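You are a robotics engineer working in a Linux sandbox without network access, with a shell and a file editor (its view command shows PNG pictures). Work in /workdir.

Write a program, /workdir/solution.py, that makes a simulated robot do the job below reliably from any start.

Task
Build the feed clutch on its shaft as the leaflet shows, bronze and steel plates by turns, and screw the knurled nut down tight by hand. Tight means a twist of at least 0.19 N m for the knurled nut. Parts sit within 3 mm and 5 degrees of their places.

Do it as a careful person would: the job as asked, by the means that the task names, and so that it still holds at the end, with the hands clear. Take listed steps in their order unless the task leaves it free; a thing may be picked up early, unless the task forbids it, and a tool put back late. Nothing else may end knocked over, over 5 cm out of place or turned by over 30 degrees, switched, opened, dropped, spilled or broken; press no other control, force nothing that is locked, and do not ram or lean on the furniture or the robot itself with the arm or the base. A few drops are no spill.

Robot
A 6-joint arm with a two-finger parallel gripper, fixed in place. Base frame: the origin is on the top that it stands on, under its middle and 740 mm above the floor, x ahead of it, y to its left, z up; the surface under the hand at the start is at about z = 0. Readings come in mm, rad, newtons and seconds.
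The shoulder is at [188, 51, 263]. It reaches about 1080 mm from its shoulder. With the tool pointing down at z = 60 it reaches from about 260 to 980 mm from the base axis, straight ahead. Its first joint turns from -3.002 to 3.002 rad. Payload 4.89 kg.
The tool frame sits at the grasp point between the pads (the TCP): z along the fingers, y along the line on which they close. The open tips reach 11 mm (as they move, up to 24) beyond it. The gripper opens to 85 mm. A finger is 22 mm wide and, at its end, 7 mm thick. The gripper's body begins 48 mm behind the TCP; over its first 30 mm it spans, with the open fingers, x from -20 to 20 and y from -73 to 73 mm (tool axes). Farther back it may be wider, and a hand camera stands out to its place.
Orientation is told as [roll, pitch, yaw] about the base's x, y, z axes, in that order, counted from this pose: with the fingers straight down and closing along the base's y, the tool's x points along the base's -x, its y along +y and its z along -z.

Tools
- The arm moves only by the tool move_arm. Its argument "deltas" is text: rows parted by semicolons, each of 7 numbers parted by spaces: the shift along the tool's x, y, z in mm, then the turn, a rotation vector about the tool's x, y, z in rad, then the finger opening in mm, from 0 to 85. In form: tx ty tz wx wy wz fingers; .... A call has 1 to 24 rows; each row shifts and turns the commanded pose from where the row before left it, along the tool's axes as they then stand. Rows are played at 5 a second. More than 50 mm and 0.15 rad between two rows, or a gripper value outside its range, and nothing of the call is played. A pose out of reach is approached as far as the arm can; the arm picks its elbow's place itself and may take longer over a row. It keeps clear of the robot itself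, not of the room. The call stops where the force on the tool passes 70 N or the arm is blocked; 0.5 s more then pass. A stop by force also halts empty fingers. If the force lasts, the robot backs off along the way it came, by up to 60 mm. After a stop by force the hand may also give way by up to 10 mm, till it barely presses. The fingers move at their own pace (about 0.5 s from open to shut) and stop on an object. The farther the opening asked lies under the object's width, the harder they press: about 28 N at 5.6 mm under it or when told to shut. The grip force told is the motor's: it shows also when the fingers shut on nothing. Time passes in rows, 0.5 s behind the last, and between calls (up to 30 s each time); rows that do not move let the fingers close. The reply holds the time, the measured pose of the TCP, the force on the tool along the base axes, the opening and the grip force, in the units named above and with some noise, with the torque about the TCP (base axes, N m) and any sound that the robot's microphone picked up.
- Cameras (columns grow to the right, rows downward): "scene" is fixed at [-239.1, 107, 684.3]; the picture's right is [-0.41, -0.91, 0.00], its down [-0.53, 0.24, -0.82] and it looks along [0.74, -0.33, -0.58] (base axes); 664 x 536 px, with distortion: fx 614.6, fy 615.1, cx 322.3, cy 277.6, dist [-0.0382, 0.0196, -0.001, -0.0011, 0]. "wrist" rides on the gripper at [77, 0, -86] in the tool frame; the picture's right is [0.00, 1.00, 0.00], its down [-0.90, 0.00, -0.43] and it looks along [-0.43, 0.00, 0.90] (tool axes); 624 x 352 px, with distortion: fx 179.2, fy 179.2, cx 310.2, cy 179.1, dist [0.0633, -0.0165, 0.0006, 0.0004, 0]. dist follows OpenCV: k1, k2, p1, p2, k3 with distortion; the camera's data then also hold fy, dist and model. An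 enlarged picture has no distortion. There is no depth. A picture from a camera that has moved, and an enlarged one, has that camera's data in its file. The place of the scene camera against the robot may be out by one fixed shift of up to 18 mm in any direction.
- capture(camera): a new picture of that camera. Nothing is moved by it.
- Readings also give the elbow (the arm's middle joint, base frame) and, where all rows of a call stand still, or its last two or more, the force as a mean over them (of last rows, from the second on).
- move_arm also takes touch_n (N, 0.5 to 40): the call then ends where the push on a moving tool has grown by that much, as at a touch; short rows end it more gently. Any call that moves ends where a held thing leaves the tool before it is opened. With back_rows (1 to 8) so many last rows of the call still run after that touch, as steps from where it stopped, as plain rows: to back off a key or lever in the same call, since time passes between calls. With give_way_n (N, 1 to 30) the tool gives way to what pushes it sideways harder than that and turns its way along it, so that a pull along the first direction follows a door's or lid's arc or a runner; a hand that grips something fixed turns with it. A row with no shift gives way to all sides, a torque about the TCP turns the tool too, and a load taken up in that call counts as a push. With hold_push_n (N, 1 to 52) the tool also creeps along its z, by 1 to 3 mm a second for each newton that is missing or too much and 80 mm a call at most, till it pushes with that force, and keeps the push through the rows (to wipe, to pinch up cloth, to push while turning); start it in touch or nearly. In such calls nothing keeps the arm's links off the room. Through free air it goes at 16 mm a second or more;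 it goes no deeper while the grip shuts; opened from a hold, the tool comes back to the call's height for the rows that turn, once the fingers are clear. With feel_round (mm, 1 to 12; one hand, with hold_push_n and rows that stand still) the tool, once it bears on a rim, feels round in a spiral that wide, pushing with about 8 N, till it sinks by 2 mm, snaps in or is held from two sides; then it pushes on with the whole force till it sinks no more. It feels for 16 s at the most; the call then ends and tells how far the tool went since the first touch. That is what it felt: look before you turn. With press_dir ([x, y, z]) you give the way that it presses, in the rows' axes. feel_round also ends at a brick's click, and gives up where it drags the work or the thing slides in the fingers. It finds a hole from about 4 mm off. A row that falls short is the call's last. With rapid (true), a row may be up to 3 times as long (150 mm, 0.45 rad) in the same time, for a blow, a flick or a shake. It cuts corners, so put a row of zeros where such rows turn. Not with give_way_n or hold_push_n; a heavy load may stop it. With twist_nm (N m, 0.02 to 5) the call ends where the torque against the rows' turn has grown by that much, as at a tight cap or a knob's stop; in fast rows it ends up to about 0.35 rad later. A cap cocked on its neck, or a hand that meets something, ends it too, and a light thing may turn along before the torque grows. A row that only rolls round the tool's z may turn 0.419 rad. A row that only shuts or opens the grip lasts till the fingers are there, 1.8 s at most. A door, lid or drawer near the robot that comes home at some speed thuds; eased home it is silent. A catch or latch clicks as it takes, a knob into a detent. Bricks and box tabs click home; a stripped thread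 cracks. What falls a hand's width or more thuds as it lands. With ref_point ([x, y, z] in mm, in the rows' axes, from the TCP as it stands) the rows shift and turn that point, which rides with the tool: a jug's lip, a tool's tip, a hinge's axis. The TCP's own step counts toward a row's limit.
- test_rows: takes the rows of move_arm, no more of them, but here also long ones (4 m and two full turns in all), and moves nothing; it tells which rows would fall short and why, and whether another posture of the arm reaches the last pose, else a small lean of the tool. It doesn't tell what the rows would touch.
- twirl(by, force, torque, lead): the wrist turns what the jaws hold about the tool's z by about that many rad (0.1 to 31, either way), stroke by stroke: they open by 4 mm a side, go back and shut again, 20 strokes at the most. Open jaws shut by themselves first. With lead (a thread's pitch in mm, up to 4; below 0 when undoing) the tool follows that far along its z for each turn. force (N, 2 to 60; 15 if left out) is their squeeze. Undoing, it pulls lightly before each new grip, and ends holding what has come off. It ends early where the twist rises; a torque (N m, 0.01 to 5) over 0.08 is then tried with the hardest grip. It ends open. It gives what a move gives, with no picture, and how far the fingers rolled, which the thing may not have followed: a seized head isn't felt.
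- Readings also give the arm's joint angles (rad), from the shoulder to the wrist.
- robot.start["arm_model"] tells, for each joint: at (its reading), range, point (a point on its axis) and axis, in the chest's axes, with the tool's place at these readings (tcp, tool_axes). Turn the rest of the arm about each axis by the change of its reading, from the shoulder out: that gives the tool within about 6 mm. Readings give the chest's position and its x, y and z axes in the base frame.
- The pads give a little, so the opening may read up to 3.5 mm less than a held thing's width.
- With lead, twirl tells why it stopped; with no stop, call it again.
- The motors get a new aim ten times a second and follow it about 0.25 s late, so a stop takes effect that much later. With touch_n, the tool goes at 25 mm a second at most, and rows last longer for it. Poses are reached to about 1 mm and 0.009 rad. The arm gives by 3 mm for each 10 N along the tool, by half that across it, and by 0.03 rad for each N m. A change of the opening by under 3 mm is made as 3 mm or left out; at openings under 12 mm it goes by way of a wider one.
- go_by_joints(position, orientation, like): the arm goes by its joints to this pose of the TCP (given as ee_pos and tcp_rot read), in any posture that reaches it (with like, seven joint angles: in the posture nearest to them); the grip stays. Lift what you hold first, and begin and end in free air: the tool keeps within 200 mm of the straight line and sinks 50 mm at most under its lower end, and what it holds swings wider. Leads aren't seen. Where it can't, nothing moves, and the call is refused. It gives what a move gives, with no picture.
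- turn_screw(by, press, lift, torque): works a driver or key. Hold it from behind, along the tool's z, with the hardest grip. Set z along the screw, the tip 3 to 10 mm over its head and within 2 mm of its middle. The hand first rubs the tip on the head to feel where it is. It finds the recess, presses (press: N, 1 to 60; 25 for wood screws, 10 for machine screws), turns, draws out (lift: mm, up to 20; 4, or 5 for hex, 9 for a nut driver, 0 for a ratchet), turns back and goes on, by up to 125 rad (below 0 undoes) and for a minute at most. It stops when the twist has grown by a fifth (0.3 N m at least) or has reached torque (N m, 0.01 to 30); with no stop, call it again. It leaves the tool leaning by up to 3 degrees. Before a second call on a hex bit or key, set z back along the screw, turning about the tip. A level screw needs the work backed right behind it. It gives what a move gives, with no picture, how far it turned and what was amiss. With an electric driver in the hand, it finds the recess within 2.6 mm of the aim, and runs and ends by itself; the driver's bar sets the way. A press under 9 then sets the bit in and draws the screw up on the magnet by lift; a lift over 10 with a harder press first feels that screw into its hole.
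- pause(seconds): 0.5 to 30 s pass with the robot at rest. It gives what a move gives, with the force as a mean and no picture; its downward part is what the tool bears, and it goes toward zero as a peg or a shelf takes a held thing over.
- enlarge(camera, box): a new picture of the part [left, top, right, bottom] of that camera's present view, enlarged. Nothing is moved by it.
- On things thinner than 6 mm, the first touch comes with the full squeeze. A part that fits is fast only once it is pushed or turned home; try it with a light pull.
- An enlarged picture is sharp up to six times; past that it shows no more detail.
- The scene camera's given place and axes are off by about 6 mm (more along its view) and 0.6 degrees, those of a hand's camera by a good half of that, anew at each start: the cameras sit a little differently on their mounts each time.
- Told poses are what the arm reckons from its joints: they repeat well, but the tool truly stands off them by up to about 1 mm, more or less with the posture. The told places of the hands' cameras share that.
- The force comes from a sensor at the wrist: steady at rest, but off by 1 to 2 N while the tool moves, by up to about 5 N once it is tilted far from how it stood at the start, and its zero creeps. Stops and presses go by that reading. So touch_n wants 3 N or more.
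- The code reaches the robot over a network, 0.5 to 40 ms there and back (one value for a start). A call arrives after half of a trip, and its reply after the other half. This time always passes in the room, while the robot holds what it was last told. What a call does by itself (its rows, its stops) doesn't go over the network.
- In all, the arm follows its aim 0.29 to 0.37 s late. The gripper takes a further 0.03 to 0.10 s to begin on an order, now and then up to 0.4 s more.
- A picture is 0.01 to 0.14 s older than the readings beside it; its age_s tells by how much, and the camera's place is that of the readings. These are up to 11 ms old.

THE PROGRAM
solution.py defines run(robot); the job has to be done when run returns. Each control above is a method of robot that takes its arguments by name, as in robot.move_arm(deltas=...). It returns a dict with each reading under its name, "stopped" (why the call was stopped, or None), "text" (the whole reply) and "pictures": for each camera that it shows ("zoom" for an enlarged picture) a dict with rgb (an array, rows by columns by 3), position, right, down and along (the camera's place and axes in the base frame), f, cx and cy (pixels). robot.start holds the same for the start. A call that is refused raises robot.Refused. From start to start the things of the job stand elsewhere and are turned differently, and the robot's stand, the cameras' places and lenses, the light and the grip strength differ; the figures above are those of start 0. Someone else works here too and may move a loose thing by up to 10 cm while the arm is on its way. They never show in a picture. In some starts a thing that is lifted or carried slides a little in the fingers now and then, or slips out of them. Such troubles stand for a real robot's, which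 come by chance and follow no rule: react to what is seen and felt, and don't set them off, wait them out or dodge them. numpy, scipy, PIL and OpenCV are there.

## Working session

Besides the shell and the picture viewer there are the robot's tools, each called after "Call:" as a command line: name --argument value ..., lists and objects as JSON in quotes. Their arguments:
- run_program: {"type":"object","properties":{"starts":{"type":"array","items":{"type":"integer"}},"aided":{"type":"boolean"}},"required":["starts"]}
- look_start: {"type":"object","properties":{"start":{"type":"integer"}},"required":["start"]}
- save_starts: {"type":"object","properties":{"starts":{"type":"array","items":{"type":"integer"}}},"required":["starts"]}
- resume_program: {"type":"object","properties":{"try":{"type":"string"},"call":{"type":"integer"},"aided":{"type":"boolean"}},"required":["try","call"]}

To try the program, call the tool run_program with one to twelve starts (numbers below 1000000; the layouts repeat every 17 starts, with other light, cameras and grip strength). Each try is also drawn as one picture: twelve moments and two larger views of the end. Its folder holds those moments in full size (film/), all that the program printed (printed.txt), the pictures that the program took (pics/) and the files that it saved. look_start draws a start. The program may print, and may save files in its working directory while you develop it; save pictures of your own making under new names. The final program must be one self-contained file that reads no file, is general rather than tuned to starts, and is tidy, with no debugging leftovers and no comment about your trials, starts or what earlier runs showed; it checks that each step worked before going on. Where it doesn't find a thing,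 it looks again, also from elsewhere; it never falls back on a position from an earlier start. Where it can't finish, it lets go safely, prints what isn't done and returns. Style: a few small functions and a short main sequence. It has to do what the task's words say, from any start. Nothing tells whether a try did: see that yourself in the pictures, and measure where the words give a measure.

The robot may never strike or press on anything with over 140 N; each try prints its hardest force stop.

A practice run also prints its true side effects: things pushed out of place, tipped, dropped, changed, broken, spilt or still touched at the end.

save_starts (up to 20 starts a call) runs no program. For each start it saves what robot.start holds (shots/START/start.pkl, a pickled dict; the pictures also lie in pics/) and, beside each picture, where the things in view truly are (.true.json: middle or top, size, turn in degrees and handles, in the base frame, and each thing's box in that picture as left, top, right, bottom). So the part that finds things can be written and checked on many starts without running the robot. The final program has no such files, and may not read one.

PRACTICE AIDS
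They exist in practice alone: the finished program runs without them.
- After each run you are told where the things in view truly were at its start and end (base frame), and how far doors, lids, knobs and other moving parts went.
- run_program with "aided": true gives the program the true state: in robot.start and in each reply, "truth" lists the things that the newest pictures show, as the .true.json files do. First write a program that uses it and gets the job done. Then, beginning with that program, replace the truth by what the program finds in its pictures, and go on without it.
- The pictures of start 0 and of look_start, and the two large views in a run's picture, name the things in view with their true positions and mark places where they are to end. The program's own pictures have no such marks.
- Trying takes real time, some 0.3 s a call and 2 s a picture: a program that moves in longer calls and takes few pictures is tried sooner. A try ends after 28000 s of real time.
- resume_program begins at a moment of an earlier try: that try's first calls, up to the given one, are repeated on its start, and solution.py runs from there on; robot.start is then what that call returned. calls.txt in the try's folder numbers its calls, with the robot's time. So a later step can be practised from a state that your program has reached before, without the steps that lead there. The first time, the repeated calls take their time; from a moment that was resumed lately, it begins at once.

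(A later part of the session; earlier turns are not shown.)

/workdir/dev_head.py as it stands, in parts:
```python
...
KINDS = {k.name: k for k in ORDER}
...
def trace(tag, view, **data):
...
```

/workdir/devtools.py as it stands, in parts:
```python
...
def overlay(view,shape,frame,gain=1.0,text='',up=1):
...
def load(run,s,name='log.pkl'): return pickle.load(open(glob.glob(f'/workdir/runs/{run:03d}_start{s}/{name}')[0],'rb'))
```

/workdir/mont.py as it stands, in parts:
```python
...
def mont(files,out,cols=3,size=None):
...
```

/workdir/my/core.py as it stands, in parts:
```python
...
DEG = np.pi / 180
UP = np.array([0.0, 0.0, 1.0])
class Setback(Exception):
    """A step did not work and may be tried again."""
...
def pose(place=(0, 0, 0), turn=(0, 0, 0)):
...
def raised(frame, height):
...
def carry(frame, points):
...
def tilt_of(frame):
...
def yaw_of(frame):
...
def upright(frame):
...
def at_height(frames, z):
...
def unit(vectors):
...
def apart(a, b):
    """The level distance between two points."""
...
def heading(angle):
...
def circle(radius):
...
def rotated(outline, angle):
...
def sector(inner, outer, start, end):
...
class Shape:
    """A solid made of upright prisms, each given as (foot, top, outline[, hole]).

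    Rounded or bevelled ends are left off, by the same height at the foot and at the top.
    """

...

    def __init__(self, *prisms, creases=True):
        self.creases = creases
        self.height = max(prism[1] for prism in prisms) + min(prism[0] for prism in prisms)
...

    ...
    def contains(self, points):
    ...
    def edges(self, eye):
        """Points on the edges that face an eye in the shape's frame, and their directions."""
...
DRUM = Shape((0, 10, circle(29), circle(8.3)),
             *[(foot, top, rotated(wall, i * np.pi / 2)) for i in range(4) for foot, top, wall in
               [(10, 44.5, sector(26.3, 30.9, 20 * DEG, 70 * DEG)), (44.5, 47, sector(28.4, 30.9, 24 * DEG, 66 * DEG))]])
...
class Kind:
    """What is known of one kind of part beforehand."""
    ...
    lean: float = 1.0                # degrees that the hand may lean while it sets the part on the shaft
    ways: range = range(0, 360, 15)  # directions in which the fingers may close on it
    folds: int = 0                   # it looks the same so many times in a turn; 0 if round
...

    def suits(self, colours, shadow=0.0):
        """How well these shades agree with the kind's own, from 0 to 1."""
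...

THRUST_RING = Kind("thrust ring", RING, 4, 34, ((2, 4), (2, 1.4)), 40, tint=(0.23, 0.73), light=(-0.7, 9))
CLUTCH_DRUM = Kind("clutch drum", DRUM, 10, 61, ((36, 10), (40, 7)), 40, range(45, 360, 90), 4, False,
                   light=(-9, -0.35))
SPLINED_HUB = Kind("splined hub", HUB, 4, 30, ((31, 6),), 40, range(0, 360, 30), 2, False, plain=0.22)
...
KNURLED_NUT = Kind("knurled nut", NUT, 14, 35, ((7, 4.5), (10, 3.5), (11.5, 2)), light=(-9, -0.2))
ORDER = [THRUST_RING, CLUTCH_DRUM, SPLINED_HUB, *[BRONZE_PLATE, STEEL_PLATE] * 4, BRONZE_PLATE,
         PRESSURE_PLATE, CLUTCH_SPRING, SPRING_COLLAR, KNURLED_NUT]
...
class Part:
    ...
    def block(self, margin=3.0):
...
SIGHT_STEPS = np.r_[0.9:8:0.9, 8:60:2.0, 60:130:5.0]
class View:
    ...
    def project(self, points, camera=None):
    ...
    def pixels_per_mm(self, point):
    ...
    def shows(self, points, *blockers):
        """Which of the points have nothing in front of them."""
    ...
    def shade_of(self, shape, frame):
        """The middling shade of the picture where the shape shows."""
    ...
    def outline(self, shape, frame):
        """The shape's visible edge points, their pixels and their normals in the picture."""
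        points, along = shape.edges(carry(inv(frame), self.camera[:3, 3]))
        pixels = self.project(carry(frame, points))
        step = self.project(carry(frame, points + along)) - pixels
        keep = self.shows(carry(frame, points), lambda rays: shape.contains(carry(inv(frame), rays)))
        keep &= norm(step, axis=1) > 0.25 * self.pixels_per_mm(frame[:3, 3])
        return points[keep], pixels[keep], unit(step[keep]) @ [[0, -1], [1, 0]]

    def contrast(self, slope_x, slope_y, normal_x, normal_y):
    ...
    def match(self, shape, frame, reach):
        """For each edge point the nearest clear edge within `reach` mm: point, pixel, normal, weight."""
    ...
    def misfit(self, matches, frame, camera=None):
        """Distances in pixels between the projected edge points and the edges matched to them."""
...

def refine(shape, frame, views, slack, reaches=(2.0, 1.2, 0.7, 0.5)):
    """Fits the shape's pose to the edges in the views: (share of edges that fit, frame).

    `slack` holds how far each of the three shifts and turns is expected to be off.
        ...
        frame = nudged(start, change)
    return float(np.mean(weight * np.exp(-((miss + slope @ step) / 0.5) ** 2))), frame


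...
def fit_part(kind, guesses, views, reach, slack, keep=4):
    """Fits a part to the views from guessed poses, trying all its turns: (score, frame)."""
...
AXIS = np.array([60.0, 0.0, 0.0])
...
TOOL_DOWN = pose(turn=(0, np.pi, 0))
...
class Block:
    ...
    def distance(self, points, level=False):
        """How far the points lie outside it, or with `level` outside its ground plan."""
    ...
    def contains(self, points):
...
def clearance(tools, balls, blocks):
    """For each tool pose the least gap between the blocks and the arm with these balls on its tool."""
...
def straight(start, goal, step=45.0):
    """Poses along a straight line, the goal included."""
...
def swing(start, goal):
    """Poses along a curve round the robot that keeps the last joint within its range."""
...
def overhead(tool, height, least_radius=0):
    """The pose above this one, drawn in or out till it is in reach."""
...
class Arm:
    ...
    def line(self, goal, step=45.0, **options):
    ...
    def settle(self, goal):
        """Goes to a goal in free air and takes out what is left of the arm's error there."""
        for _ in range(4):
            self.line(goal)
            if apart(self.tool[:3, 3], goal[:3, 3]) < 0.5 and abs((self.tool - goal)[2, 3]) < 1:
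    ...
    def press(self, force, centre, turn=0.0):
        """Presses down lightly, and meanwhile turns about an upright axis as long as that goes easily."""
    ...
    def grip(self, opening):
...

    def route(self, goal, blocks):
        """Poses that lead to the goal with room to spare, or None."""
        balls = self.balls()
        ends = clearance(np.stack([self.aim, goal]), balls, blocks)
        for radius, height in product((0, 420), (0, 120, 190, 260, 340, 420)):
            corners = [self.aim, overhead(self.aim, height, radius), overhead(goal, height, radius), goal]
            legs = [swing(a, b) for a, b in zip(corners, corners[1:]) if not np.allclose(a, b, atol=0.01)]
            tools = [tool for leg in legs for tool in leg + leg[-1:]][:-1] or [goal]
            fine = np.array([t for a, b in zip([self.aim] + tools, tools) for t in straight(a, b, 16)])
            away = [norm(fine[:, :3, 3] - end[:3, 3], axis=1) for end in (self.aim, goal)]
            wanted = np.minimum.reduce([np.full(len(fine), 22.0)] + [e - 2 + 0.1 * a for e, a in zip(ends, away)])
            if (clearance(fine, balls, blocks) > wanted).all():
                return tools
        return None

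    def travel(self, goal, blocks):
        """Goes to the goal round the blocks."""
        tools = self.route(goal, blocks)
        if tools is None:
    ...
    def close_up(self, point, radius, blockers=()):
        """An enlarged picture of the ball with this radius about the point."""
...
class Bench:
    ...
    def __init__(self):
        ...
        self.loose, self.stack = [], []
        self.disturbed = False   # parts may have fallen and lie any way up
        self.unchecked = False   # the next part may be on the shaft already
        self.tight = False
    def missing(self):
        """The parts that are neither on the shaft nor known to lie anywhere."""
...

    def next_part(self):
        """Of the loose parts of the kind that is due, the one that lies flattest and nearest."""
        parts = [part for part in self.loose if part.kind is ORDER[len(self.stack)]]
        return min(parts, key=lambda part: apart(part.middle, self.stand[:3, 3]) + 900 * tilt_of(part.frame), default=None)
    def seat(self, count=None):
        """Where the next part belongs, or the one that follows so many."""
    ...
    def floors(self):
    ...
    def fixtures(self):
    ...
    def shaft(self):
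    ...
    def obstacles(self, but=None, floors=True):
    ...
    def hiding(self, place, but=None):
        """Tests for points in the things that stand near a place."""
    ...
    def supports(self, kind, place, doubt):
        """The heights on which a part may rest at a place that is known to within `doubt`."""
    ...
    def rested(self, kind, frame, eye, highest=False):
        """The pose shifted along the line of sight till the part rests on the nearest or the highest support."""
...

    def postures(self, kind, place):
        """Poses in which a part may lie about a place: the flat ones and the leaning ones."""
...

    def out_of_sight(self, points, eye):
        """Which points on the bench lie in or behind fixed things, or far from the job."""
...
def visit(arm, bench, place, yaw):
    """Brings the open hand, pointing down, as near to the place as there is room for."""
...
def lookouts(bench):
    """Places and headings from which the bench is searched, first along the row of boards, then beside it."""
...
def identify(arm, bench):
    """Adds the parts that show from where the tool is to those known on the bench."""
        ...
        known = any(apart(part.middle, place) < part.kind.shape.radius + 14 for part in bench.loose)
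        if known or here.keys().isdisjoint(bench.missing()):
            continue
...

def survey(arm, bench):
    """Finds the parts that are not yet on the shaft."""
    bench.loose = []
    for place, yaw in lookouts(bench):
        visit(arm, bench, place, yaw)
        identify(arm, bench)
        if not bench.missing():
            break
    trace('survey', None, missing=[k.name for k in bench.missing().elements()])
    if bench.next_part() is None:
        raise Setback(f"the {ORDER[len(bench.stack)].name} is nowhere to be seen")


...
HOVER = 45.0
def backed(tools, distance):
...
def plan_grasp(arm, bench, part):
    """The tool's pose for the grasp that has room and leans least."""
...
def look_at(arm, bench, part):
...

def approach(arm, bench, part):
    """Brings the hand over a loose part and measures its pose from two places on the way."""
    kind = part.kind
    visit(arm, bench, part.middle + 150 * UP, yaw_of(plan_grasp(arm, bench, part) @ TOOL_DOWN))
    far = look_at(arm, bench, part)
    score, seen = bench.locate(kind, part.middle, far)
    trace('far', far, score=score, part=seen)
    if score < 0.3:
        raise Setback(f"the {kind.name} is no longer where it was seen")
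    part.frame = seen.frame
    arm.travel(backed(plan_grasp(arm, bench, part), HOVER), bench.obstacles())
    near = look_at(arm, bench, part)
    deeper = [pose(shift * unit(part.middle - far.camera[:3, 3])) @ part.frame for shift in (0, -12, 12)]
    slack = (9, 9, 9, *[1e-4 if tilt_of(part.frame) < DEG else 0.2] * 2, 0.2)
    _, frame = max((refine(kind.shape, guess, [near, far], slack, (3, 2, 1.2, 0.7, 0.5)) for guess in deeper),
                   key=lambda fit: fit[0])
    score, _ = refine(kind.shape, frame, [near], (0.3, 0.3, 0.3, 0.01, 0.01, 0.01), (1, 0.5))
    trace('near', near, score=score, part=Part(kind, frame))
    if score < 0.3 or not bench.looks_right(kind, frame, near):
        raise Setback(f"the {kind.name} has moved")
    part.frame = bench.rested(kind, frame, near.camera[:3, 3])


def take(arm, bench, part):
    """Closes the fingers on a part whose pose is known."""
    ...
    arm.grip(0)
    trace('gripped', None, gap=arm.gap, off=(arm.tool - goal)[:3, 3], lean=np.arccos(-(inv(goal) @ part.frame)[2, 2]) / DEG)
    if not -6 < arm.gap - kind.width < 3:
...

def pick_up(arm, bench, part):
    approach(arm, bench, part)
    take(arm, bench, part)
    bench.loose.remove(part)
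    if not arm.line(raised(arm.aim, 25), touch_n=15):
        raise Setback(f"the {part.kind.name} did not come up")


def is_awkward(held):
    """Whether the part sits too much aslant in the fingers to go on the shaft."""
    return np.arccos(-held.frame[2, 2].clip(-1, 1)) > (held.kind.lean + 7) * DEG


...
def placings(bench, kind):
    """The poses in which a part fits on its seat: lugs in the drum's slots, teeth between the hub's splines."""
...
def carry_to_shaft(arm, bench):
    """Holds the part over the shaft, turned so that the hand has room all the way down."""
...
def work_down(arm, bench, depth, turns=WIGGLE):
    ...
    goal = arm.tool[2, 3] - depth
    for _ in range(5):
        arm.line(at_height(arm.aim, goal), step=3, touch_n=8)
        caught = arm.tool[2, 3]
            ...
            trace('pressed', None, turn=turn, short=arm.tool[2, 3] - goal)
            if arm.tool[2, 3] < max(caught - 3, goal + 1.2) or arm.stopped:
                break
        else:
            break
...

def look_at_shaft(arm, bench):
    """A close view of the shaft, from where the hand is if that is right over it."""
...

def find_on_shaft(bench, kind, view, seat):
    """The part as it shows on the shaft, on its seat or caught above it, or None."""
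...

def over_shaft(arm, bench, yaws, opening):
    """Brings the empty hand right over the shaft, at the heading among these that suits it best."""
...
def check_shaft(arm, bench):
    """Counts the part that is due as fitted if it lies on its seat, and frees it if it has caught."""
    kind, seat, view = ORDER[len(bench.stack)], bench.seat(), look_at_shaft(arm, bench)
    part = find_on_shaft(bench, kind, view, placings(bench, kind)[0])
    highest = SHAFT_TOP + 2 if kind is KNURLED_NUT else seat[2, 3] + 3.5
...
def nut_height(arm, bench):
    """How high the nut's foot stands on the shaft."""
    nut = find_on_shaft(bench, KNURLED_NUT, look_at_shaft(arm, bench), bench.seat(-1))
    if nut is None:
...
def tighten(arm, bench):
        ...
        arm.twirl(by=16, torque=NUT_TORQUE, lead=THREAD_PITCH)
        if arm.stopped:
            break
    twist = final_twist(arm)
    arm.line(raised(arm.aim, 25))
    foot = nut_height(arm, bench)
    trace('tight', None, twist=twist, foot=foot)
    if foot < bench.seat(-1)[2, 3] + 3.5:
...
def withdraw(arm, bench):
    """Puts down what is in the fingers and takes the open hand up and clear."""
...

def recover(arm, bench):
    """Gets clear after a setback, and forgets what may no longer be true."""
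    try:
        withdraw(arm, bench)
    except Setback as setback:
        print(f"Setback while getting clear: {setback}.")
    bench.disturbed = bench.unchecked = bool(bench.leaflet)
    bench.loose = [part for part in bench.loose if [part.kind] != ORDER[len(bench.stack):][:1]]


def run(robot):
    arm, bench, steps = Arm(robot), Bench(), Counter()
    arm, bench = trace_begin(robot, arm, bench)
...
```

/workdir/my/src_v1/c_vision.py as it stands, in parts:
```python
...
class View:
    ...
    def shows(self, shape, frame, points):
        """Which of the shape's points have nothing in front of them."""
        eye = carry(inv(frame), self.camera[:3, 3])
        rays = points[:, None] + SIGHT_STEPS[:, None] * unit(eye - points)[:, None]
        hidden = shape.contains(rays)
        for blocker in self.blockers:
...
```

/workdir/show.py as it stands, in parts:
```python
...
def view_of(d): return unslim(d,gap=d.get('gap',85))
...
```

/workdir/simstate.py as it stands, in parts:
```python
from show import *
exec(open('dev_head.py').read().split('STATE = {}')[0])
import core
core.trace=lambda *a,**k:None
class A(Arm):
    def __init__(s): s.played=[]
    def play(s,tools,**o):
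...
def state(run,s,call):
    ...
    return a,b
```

View /workdir/my/a.png

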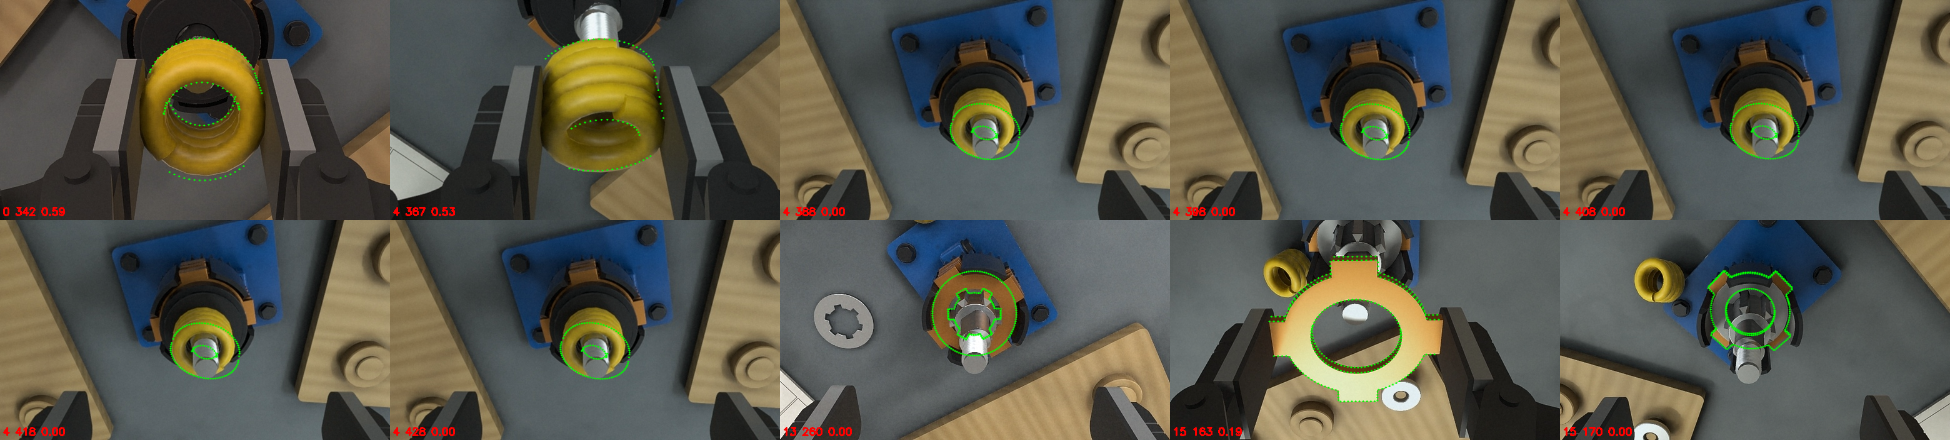

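```bash
cd /workdir && cat > ed.py <<'E'
def sub(f,a,b):
    f='/workdir/src/'+[x for x in __import__('os').listdir('/workdir/src') if x.startswith(f+'_')][0]
    s=open(f).read(); assert s.count(a)==1,(f,a,s.count(a)); open(f,'w').write(s.replace(a,b))
def between(f,a,b,new):
    f='/workdir/src/'+[x for x in __import__('os').listdir('/workdir/src') if x.startswith(f+'_')][0]
    s=open(f).read(); assert s.count(a)==1,(f,a,s.count(a)); i=s.index(a); j=s.index(b,i+1) if b else len(s); open(f,'w').write(s[:i]+new+s[j:])
E
python3 - <<'E'
from ed import *
sub('b',"40, range(45, 360, 90), 4, False,\n                   light","40, ON_DRUM_WALLS, 4, False,\n                   light")
sub('b','THRUST_RING = Kind(','ON_DRUM_WALLS = [wall + aside for wall in range(45, 360, 90) for aside in (0, -13, 13)]\nTHRUST_RING = Kind(')
sub('b',"ways: range = range(0, 360, 15)  #","ways: list = range(0, 360, 15)   #")
sub('c','''    """Fits the shape's pose to the edges in the views: (share of edges that fit, frame).
''','''    """Fits the shape's pose to the edges in the views: (score in the view that fits worst, frame).
''')
sub('c','''    return float(np.mean(weight * np.exp(-((miss + slope @ step) / 0.5) ** 2))), frame
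''','''    fits = np.split(weight * np.exp(-((miss + slope @ step) / 0.5) ** 2), np.cumsum([len(m[3]) for m in matches]))
    return min(share_that_fits(fit, m[2]) for fit, m in zip(fits, matches)), frame
''')
sub('c','def refine(shape','''def share_that_fits(fits, normals):
    """The share of edge points that fit, counted down where these all run the same way."""
    return 2 * np.sqrt(abs(np.linalg.det(normals.T * fits @ normals))) / max(len(fits), 20)


def refine(shape''')

between('d','    def route(self','    def travel','''    def route(self, goal, blocks):
        """Poses that lead to the goal with as much room as can be had, or None."""
        balls = self.balls()
        ends = clearance(np.stack([self.aim, goal]), balls, blocks)
        sidesteps = [0 * UP] + [25 * heading(way * DEG) + 10 * UP for way in range(0, 360, 60)]
        for sidestep, room, radius, height in product(sidesteps, (22, 8, 1), (0, 420), (0, 120, 190, 260, 340, 420)):
            start = pose(sidestep) @ self.aim
            corners = [self.aim, start, overhead(start, height, radius), overhead(goal, height, radius), goal]
            legs = [swing(a, b) for a, b in zip(corners, corners[1:]) if not np.allclose(a, b, atol=0.01)]
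            tools = [tool for leg in legs for tool in leg + leg[-1:]][:-1] or [goal]
            fine = np.array([t for a, b in zip([self.aim] + tools, tools) for t in straight(a, b, 12)])
            away = [norm(fine[:, :3, 3] - end[:3, 3], axis=1) for end in (self.aim, goal)]
            wanted = np.minimum(*(gap - 2 + 0.1 * distance for gap, distance in zip(ends, away)))
            if (clearance(fine, balls, blocks) > np.minimum(wanted, room)).all():
                return tools
        return None

''')

sub('f','''        self.disturbed = False   # parts may have fallen and lie any way up
''','''        self.fallen = None       # a kind of part that may lie any way up
        self.doubts = []         # places where a part was looked for in vain
''')
between('f','    def postures(self','    def out_of_sight','''    def tilts(self, kind, place):
        """The tilts in degrees at which a part may have come to rest about a place."""
        shape, fallen = kind.shape, kind is self.fallen
        props = [abs(floor.distance(place, level=True)) for floor in self.floors()]
        if fallen:
            props += [block.distance(place, level=True) for block in self.pegs + self.fixtures() + self.shaft()]
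            props += [part.block().distance(place, level=True) for part in self.loose if apart(part.middle, place) > 12]
        propped = min(props) < shape.radius + 12
        if shape.height < 6:
            return [15, 40] * bool(fallen and propped)
        return [22, 45] * bool(propped) + ([90] if kind.reversible else [90, 110, 180]) * fallen

    def postures(self, kind, place):
        """Poses in which a part may lie about a place: the flat ones and the others."""
        shape = kind.shape
        turns = np.arange(0, 2 * np.pi / kind.folds, 12 * DEG)[:8] if kind.folds else [0]
        heights = self.supports(kind, place, 20)
        flat, leaning = [pose((*place[:2], z), (0, 0, turn)) for z in heights for turn in turns], []
        for tilt, way, turn in product(self.tilts(kind, place), range(0, 360, 30), turns[:3:2]):
            frame = pose(place, heading(way * DEG) * tilt * DEG) @ pose(-UP * shape.height / 2, (0, 0, turn))
            leaning.append(raised(frame, min(heights) - carry(frame, shape.rims)[:, 2].min()))
        return flat, leaning

    def looks_right(self, kind, frame, view):
        """Whether the part has its kind's colour, allowing for shadow and for glare that washes it out."""
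        shade = view.shade_of(kind.shape, frame) - self.grey
        gains = (1, 1.6) if shade[0] > 0.55 else (1,)
        return max(kind.suits(shade * (1, gain, gain), shadow=0.3) for gain in gains) > 0.25

    def locate(self, kind, place, *views):
        """Fits a part of this kind to the views near a place: (score, part)."""
        flat, leaning = self.postures(kind, place)
        score, frame = fit_part(kind, flat, views, 20, (9, 9, 9, 1e-4, 1e-4, 0.3))
        if leaning:
            other, tilted = fit_part(kind, leaning, views, 20, (9, 9, 3 * len(views), 0.2, 0.2, 0.3), keep=5)
            likely = any(abs(tilt_of(tilted) / DEG - tilt) < 20 for tilt in self.tilts(kind, place))
            if other > score + 0.04 and tilt_of(tilted) > 8 * DEG and likely:
                score, frame = other, tilted
        score *= self.looks_right(kind, frame, views[0])
        return score, Part(kind, self.rested(kind, frame, views[0].camera[:3, 3], highest=len(views) == 1))

    def forget(self, kind):
        """Gives up where the parts of a kind were thought to be."""
        self.loose = [part for part in self.loose if part.kind is not kind]
        self.fallen = kind

''')
sub('f','''    def next_part(self):''','''    def due(self):
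        return ORDER[len(self.stack)]

    def next_part(self):''')
sub('f',"if part.kind is ORDER[len(self.stack)]]","if part.kind is self.due()]")

sub('g','''        if known or here.keys()''','''        if known or any(apart(doubt, place) < 30 for doubt in bench.doubts) or here.keys()''')
between('g','def survey(',None,'''def survey(arm, bench):
    """Looks for the parts whose places are not known."""
    for place, yaw in lookouts(bench):
        visit(arm, bench, place, yaw)
        identify(arm, bench)
        if not bench.missing():
            break
    trace('survey', None, missing=[k.name for k in bench.missing().elements()])
    if bench.next_part() is None:
        bench.doubts, bench.loose, bench.unchecked = [], [], True
        raise Setback(f"the {bench.due().name} is nowhere to be seen")
''')

between('h','def approach(','def take(','''def approach(arm, bench, part):
    """Brings the hand over a loose part and measures its pose from two places on the way."""
    kind, yaw = part.kind, yaw_of(plan_grasp(arm, bench, part) @ TOOL_DOWN)
    aside = min((70 * heading(yaw + turn * DEG) for turn in (90, -90)),
                key=lambda shift: abs(apart(part.middle + shift, AXIS) - 580))
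    visit(arm, bench, part.middle + aside + 150 * UP, yaw)
    far = look_at(arm, bench, part)
    score, seen = bench.locate(kind, part.middle, far)
    trace('far', far, score=score, part=seen)
    if score < 0.3:
        raise Setback(f"the {kind.name} is no longer where it was seen")
    part.frame = seen.frame
    arm.travel(backed(plan_grasp(arm, bench, part), HOVER), bench.obstacles())
    near = look_at(arm, bench, part)
    score, seen = bench.locate(kind, part.middle, near, far)
    trace('near', near, score=score, part=seen)
    if score < 0.28:
        raise Setback(f"the {kind.name} has moved")
    part.frame = seen.frame


''')
sub('h',"np.arccos(-(inv(goal) @ part.frame)[2, 2]) / DEG)","np.arccos(-(inv(goal) @ part.frame)[2, 2].clip(-1, 1)) / DEG)")
between('h','def pick_up(','def is_awkward','''def pick_up(arm, bench, part):
    bench.doubts.append(part.middle)
    approach(arm, bench, part)
    take(arm, bench, part)
    bench.doubts.pop()
    bench.loose.remove(part)
    arm.line(raised(arm.aim, 25), touch_n=15)
    if arm.stopped:
        raise Setback(f"the {part.kind.name} did not come up")


''')
sub('i','''            if arm.tool[2, 3] < max(caught - 3, goal + 1.2) or arm.stopped:
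                break
''','''            if arm.stopped:
                arm.press(6, bench.stand[:3, 3], -np.sign(turn) * 2 * DEG)
                break
            if arm.tool[2, 3] < max(caught - 3, goal + 1.2):
                break
''')
sub('i',"    for _ in range(5):\n        arm.line(at_height(arm.aim, goal)","    for _ in range(4):\n        arm.line(at_height(arm.aim, goal)")
between('i','def look_at_shaft(','def find_on_shaft','''def views_of_shaft(arm, bench):
    """Close views of the shaft from one side after another, the first from where the hand is if that will do."""
    place, yaw = bench.stand[:3, 3], yaw_of(arm.tool @ TOOL_DOWN)
    nut = next((part for part in bench.stack if part.kind is KNURLED_NUT), None)
    ready = apart(arm.tool[:3, 3], place) < 25 and tilt_of(arm.tool @ TOOL_DOWN) < 10 * DEG and arm.tool[2, 3] < 200
    for turn in (0, 70, -70):
        if turn or not ready:
            visit(arm, bench, place + 175 * UP, yaw + turn * DEG)
        if arm.gap < 80:
            arm.grip(85)
        yield arm.close_up(place + 90 * UP, 62, bench.hiding(place, but=nut))


''')
sub('i','def find_on_shaft(bench, kind, view, seat):','def fit_on_shaft(bench, kind, seat, view):')
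sub('i','def over_shaft(','''def find_on_shaft(arm, bench, kind, seat):
    """Looks for a part on the shaft: (part or None, the last view)."""
    for view in views_of_shaft(arm, bench):
        part = fit_on_shaft(bench, kind, seat, view)
        if part:
            break
    return part, view


def over_shaft(''')
sub('i','''    kind, seat, view = ORDER[len(bench.stack)], bench.seat(), look_at_shaft(arm, bench)
    part = find_on_shaft(bench, kind, view, placings(bench, kind)[0])''','''    kind, seat = bench.due(), bench.seat()
    part, view = find_on_shaft(arm, bench, kind, placings(bench, kind)[0])''')
sub('i',"nut = find_on_shaft(bench, KNURLED_NUT, look_at_shaft(arm, bench), bench.seat(-1))","nut, _ = find_on_shaft(arm, bench, KNURLED_NUT, bench.seat(-1))")
between('j','def recover(','def run(','''def recover(arm, bench):
    """Forgets what may no longer be true after a setback, and gets clear."""
    if bench.leaflet and len(bench.stack) < len(ORDER) and not arm.held:
        bench.forget(bench.due())
        bench.unchecked |= bool(apart(arm.tool[:3, 3], bench.stand[:3, 3]) < 40)
    try:
        withdraw(arm, bench)
    except Setback as setback:
        print(f"Setback while getting clear: {setback}.")


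''')
E
cat > t28.py <<'E'
from simstate import *
import time
for s,call in ((13,351),(15,375),(8,113)):
    a,b=state(28,s,call); b.fallen=None; b.doubts=[]
    if a.held is None: print(s,'not held'); continue
    t=time.time(); carry_to_shaft(a,b); print(s,len(a.played),time.time()-t,[np.int32(p[:3,3]).tolist() for p in a.played[:5]])
a,b=state(28,6,122); t=plan_grasp(a,b,b.next_part()); print(t)
# rescoring of logged fits
for s in (0,4,6,8,13,15):
  a,b=state(28,s,80); R=[]
  for tag,d,x,call in load(28,s):
    if tag in('fit','far','near','held','seated'):
        if 'fits' in x: x=dict(zip(('score','part'),max(x['fits'],key=lambda f:f[0])))
        if x['score']>.3:
            k=KINDS[x['part'][0]]; v=view_of(d); n=refine(k.shape,x['part'][1],[v],(2,2,2,.01,.01,.01))[0]
            if n<.42 or n<x['score']-.15: R.append('%d %s %s %.2f>%.2f'%(call,tag,k.name[-6:],x['score'],n))
  print(s,'; '.join(R))
E
python3 t28.py
```

```text
13 17 0.2115640640258789 [[440, -270, 100], [440, -270, 145], [440, -270, 190], [440, -270, 190], [447, -271, 190]]
15 14 0.22287464141845703 [[246, 131, 101], [246, 131, 145], [246, 131, 190], [246, 131, 190], [250, 140, 190]]
8 17 0.5849812030792236 [[654, -343, 88], [654, -343, 88], [654, -343, 122], [654, -343, 156], [654, -343, 190]]
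[[   0.14    0.99   -0.04  838.88]
 [   0.95   -0.15   -0.27 -528.34]
 [  -0.28    0.     -0.96   44.31]
 [   0.      0.      0.      1.  ]]
0 93 held h drum 0.36>0.35; 101 seated h drum 0.45>0.36; 138 seated  plate 0.68>0.37; 154 seated  plate 0.64>0.38; 170 seated  plate 0.60>0.35; 187 seated  plate 0.70>0.43; 203 seated  plate 0.70>0.44; 234 seated  plate 0.71>0.52; 253 seated  plate 0.73>0.49; 283 seated  plate 0.75>0.57
4 38 fit spring 0.47>0.39; 84 seated t ring 0.53>0.40; 94 held h drum 0.34>0.32; 102 seated h drum 0.45>0.37; 154 seated  plate 0.63>0.31; 170 seated  plate 0.66>0.40; 189 seated  plate 0.64>0.40; 208 seated  plate 0.74>0.47; 224 seated  plate 0.70>0.44; 242 seated  plate 0.67>0.41; 261 seated  plate 0.74>0.53; 275 far  plate 0.82>0.56; 292 seated  plate 0.69>0.51; 350 fit collar 0.59>0.01; 388 seated collar 0.43>0.37; 393 fit collar 0.57>0.00; 398 seated collar 0.41>0.37; 403 fit collar 0.58>0.02; 408 seated collar 0.38>0.35; 413 fit collar 0.61>0.03; 418 seated collar 0.40>0.34; 423 fit collar 0.61>0.16; 428 seated collar 0.42>0.36
6 86 seated t ring 0.73>0.55; 101 fit ed hub 0.34>0.12; 113 fit h drum 0.42>0.42; 140 fit ed hub 0.41>0.39; 175 fit ed hub 0.35>0.14; 210 fit ed hub 0.40>0.38; 243 fit ed hub 0.46>0.07; 248 fit spring 0.70>0.55
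8 49 fit collar 0.73>0.56; 64 fit h drum 0.38>0.38; 85 seated t ring 0.52>0.39; 87 far h drum 0.41>0.40; 89 near h drum 0.37>0.36; 95 held h drum 0.33>0.33; 105 seated h drum 0.38>0.31; 131 fit ed hub 0.52>0.11; 136 fit collar 0.70>0.54; 160 fit ed hub 0.34>0.31; 181 far ed hub 0.40>0.15; 194 fit ed hub 0.52>0.13; 199 fit collar 0.71>0.54; 215 far ed hub 0.38>0.16; 227 fit ed hub 0.46>0.10; 257 fit ed hub 0.33>0.32
13 81 seated t ring 0.77>0.57; 91 held h drum 0.37>0.34; 98 seated h drum 0.42>0.35; 137 seated  plate 0.77>0.37; 153 seated  plate 0.74>0.43; 172 seated  plate 0.75>0.43; 193 seated  plate 0.65>0.42; 210 seated  plate 0.67>0.43; 231 seated  plate 0.69>0.40; 248 seated  plate 0.69>0.51; 260 seated  plate 0.40>0.30; 298 seated  plate 0.74>0.54
15 82 seated t ring 0.71>0.54; 92 held h drum 0.43>0.41; 99 seated h drum 0.48>0.40; 135 seated  plate 0.72>0.37; 153 seated  plate 0.74>0.40; 170 seated  plate 0.50>0.32; 189 fit  plate 0.74>0.47; 192 far  plate 0.82>0.45; 210 seated  plate 0.78>0.45; 259 seated  plate 0.71>0.45; 275 seated  plate 0.76>0.45; 277 far  plate 0.80>0.43; 296 seated  plate 0.69>0.44; 313 seated  plate 0.74>0.52; 329 seated  plate 0.72>0.54
```

```bash
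cd /workdir && cat > t29.py <<'E'
from simstate import *
ims=[]
for s in (0,8,15):
  for tag,d,x,call in load(28,s):
    if tag in('near','held','seated') and x['part'][0]=='clutch drum':
        v=view_of(d); im=overlay(v,DRUM,x['part'][1] if s!=15 else pose((0,0,9999)),2.6,'%d %s %.2f'%(call,tag,x['score']),1.5); ims.append(im[:,140:-140])
mont(ims,'my/a.png',3,None)
E
python3 t29.py
```

```text
(no output)
```

View /workdir/my/a.png

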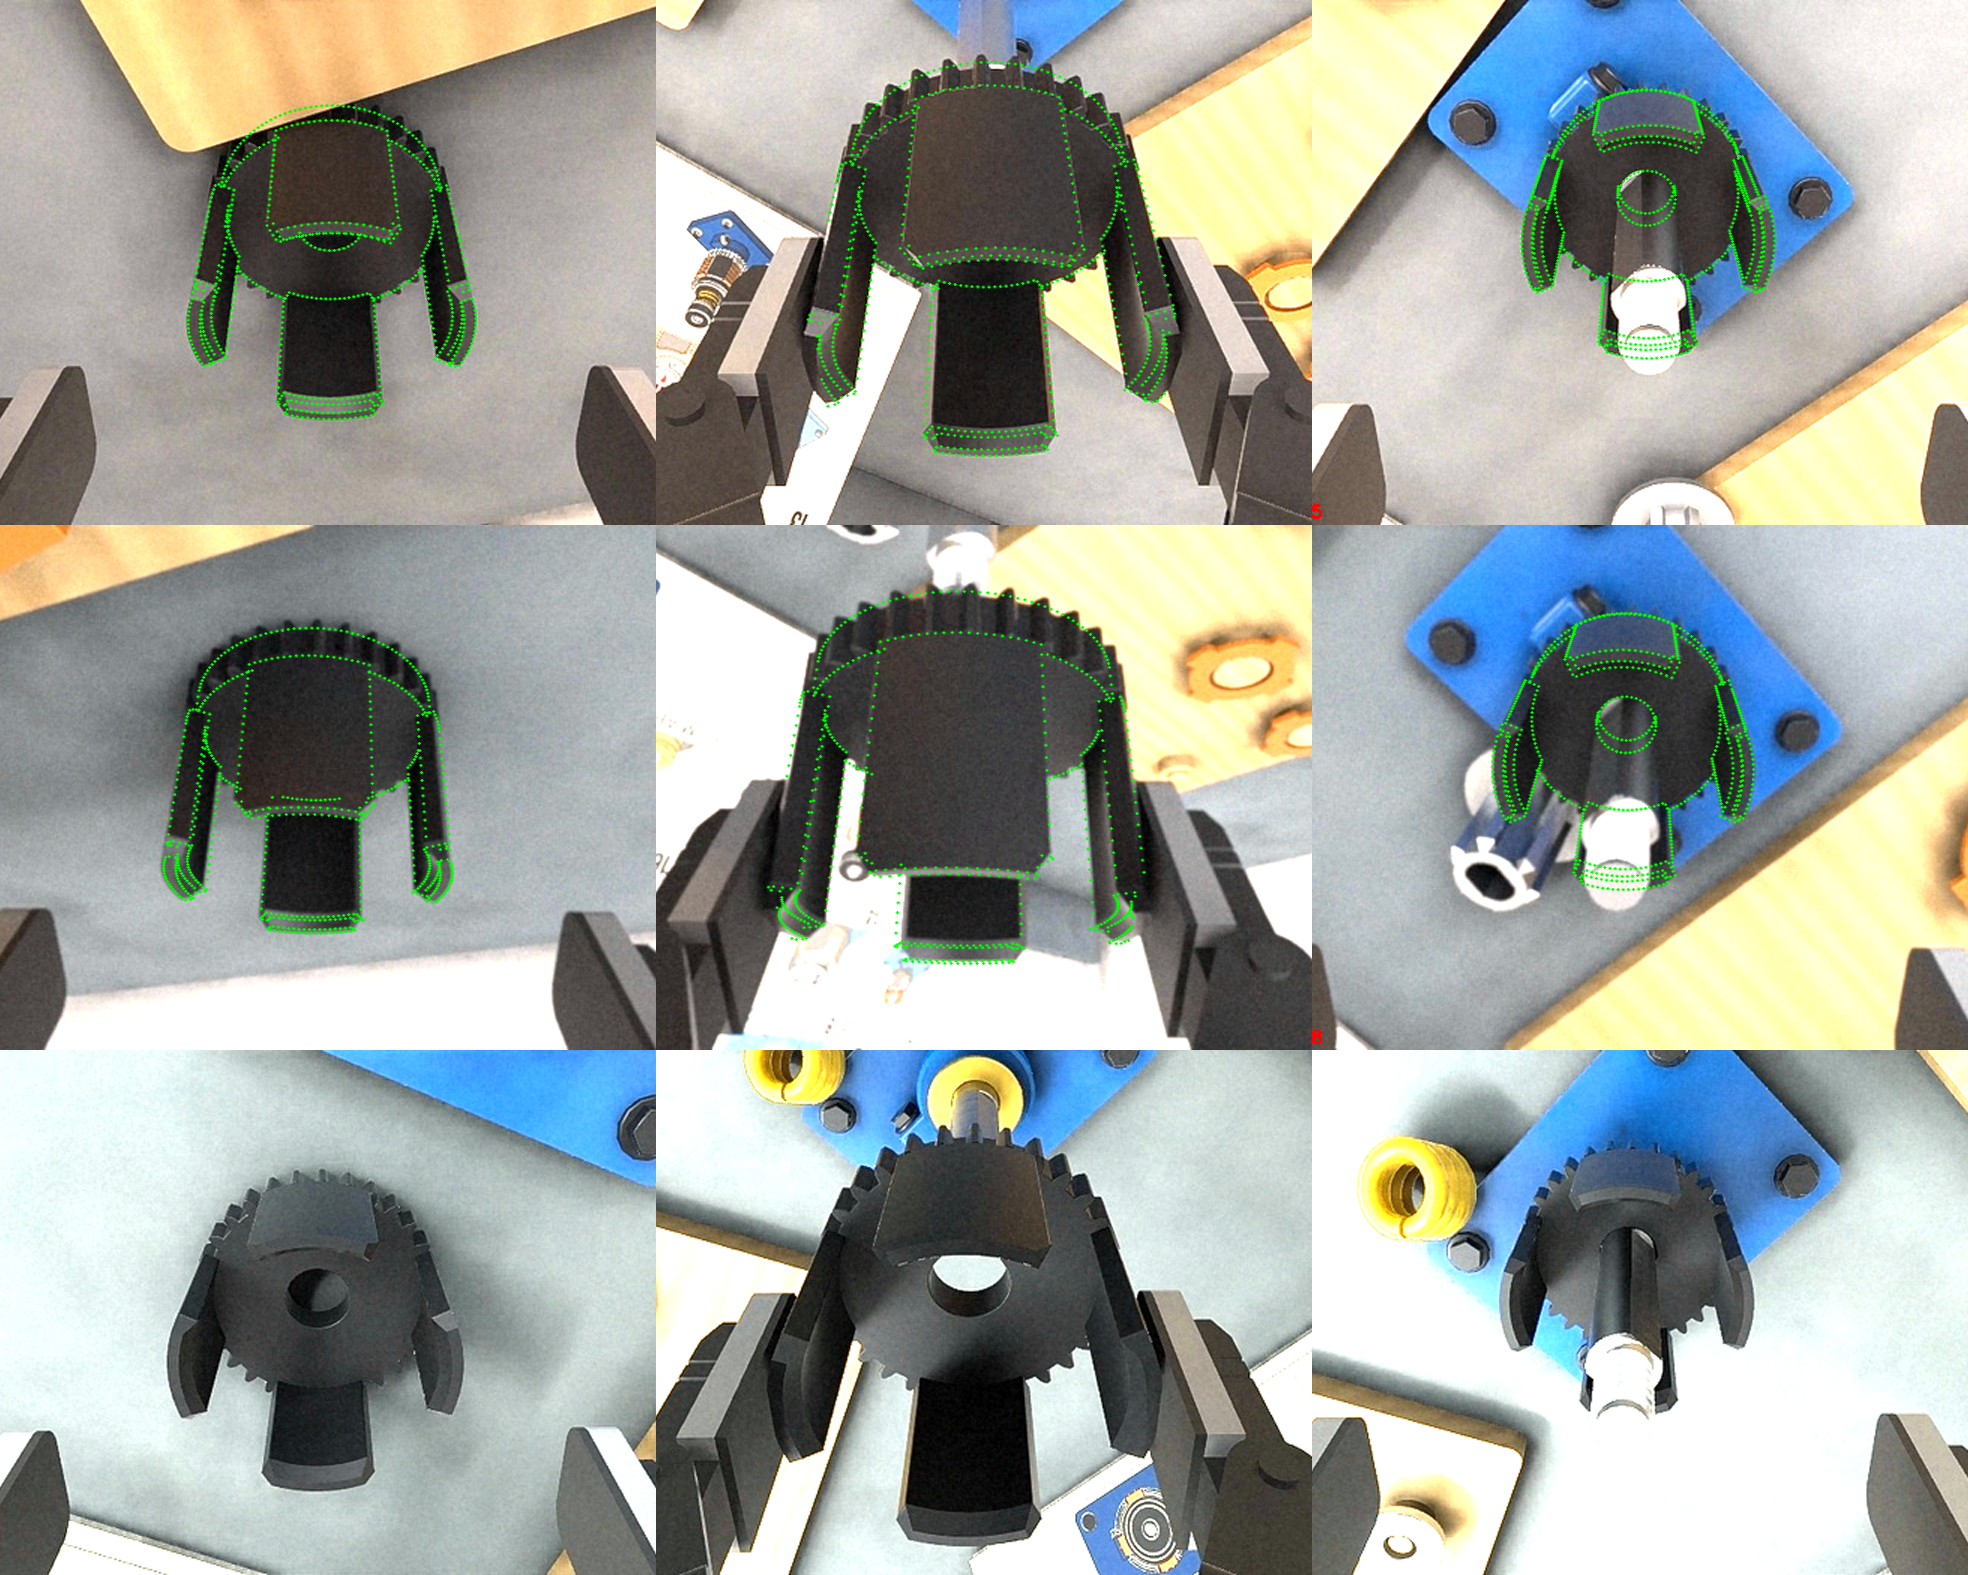

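```bash
cd /workdir && python3 - <<'E'
from ed import *
sub('b','''    Rounded or bevelled ends are left off, by the same height at the foot and at the top.
''','''    Rounded or bevelled ends are left off, by the same height at the foot and at the top. Without
    `creases` only edges that hide something show; a `dark` one shows only against its background.
''')
sub('b','''creases=True):
        self.creases = creases''','''creases=True, dark=False):
        self.creases, self.dark = creases, dark''')
sub('c','''        keep = self.shows(carry(frame, points), lambda rays: shape.contains(carry(inv(frame), rays)))
''','''        keep = self.shows(carry(frame, points), lambda rays: shape.contains(carry(inv(frame), rays)))
        if shape.dark:
            keep &= ~shape.contains(points[:, None] - SIGHT_STEPS[:, None] * unit(eye - points)[:, None]).any(1)
''')
sub('c',"        points, along = shape.edges(carry(inv(frame), self.camera[:3, 3]))\n","        eye = carry(inv(frame), self.camera[:3, 3])\n        points, along = shape.edges(eye)\n")
E
cat > t30.py <<'E'
from simstate import *
V=[]
for s in (0,4,6,8,13,15):
  for tag,d,x,call in load(28,s):
    if tag in('near','held','far') and x['part'][0]=='clutch drum' and call<125 and x['score']>.3:
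        f=x['part'][1]; v=view_of(d)
        if tag!='held': e=v.camera[:3,3]; f=upright(f); f[:3,3]=e+(f[:3,3]-e)*(0-e[2])/(f[2,3]-e[2])
        V.append((tag,v,f,x.get('expected')))
def make(p,**k):
    g,ri,ro,a,zc,ri2,a2,zg=p
    return Shape((0,zg,circle(g),circle(8.3)),*[(foot,top,rotated(w,i*np.pi/2)) for i in range(4) for foot,top,w in [(zg,zc,sector(ri,ro,a*DEG,(90-a)*DEG)),(zc,47,sector(ri2,ro,a2*DEG,(90-a2)*DEG))]],**k)
def ev(p,verbose=False,**k):
    sh=make(p,**k); F=[refine(sh,f,[v],(4,4,4,.2,.2,.2) if t=='held' else (9,9,.001,1e-5,1e-5,.2),(1.5,.9,.6,.5)) for t,v,f,E in V]
    if verbose:
        D=[np.r_[(inv(v.tool)@g)[:3,3]-(inv(v.tool)@E)[:3,3],tilt_of(inv(E)@g)/DEG] for (sc,g),(t,v,_,E) in zip(F,V) if t=='held']
        print(np.round(p,2),k,np.round([a for a,_ in F],2),'held',np.mean(D,0),np.std(D,0))
    return np.mean([a for a,_ in F])
p=np.array([29,26.3,30.9,20,44.5,28.4,24,10.])
ev(p,True); ev(p,True,creases=False); ev(p,True,dark=True)
for hs in (1,.6):
    for i,h in enumerate(np.array([.5,.3,.2,.6,.5,.4,1,.6])*hs):
        e=np.eye(len(p))[i]*h; a,b,c=[ev(q,dark=True) for q in(p-e,p,p+e)]; den=2*b-a-c
        p[i]+=h*np.clip((c-a)/(2*den) if den>0 else 2*np.sign(c-a),-2,2)
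    ev(p,True,dark=True)
E
python3 t30.py
```

```text
[29.  26.3 30.9 20.  44.5 28.4 24.  10. ] {} [0.48 0.47 0.35 0.45 0.42 0.32 0.45 0.39 0.35 0.32 0.48 0.44 0.34 0.51 0.44 0.41] held [ 0.49 -0.26  0.49  0.6 ] [0.42 0.45 1.25 0.33]
[29.  26.3 30.9 20.  44.5 28.4 24.  10. ] {'creases': False} [0.45 0.47 0.35 0.42 0.41 0.32 0.4  0.38 0.35 0.31 0.45 0.44 0.36 0.48 0.44 0.42] held [ 0.36 -0.3   0.71  0.68] [0.41 0.42 1.28 0.37]
[29.  26.3 30.9 20.  44.5 28.4 24.  10. ] {'dark': True} [0.44 0.42 0.38 0.47 0.31 0.35 0.49 0.34 0.35 0.37 0.49 0.47 0.43 0.49 0.47 0.45] held [ 0.29 -0.32  0.88  0.72] [0.43 0.46 1.4  0.43]
[28.   26.52 30.88 20.3  43.5  28.19 24.9   9.94] {'dark': True} [0.54 0.5  0.44 0.5  0.49 0.41 0.57 0.44 0.42 0.4  0.55 0.56 0.51 0.56 0.52 0.57] held [ 0.78 -0.22  0.43  0.24] [0.42 0.38 1.49 0.11]
[28.01 26.83 30.88 20.15 43.51 28.1  24.92  9.93] {'dark': True} [0.52 0.51 0.44 0.52 0.49 0.46 0.56 0.48 0.44 0.41 0.56 0.57 0.5  0.57 0.52 0.56] held [ 0.4  -0.12  0.73  0.42] [0.47 0.46 1.57 0.21]
```

```bash
cd /workdir && python3 - <<'E'
from ed import *
between('b','DRUM = Shape(','HUB = Shape','''DRUM_WALL = [(10, 43.5, sector(26.7, 30.9, 20.2 * DEG, 69.8 * DEG)), (43.5, 47, sector(28.1, 30.9, 25 * DEG, 65 * DEG))]
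DRUM = Shape((0, 10, circle(28), circle(8.3)),
             *[(foot, top, rotated(wall, i * np.pi / 2)) for i in range(4) for foot, top, wall in DRUM_WALL], dark=True)
''')
E
cat > t29.py <<'E'
from simstate import *
def good(v,shape,f,gain=2.2,up=2):
    im=cv2.resize(np.clip(v.rgb[:,:,::-1]*gain,0,255).astype(np.uint8),None,fx=up,fy=up,interpolation=cv2.INTER_CUBIC)
    m=v.match(shape,f,.5); g=m[3]*np.exp(-(v.misfit(m,f)/v.pixels_per_mm(f[:3,3])/.5)**2)
    for u,q in zip(v.project(carry(f,m[0])),g):
        u=(u+.5)*up-.5; cv2.circle(im,(int(u[0]*16),int(u[1]*16)),24,(0,int(255*q),int(255-255*q)),-1,cv2.LINE_AA,4)
    return im
if __name__=='__main__':
  ims=[]
  for s in (4,15):
    for tag,d,x,call in load(28,s):
      if tag in('near','held') and x['part'][0]=='clutch drum':
        v=view_of(d); sc,f=refine(DRUM,x['part'][1],[v],(4,4,4,.2,.2,.2)); ims.append(good(v,DRUM,f)[:,200:-200]); print(sc)
  mont(ims,'my/a.png',2,None)
E
python3 t29.py
```

```text
0.5065970869826637
0.45857647811581154
0.5242063592070189
0.5430730424532797
```

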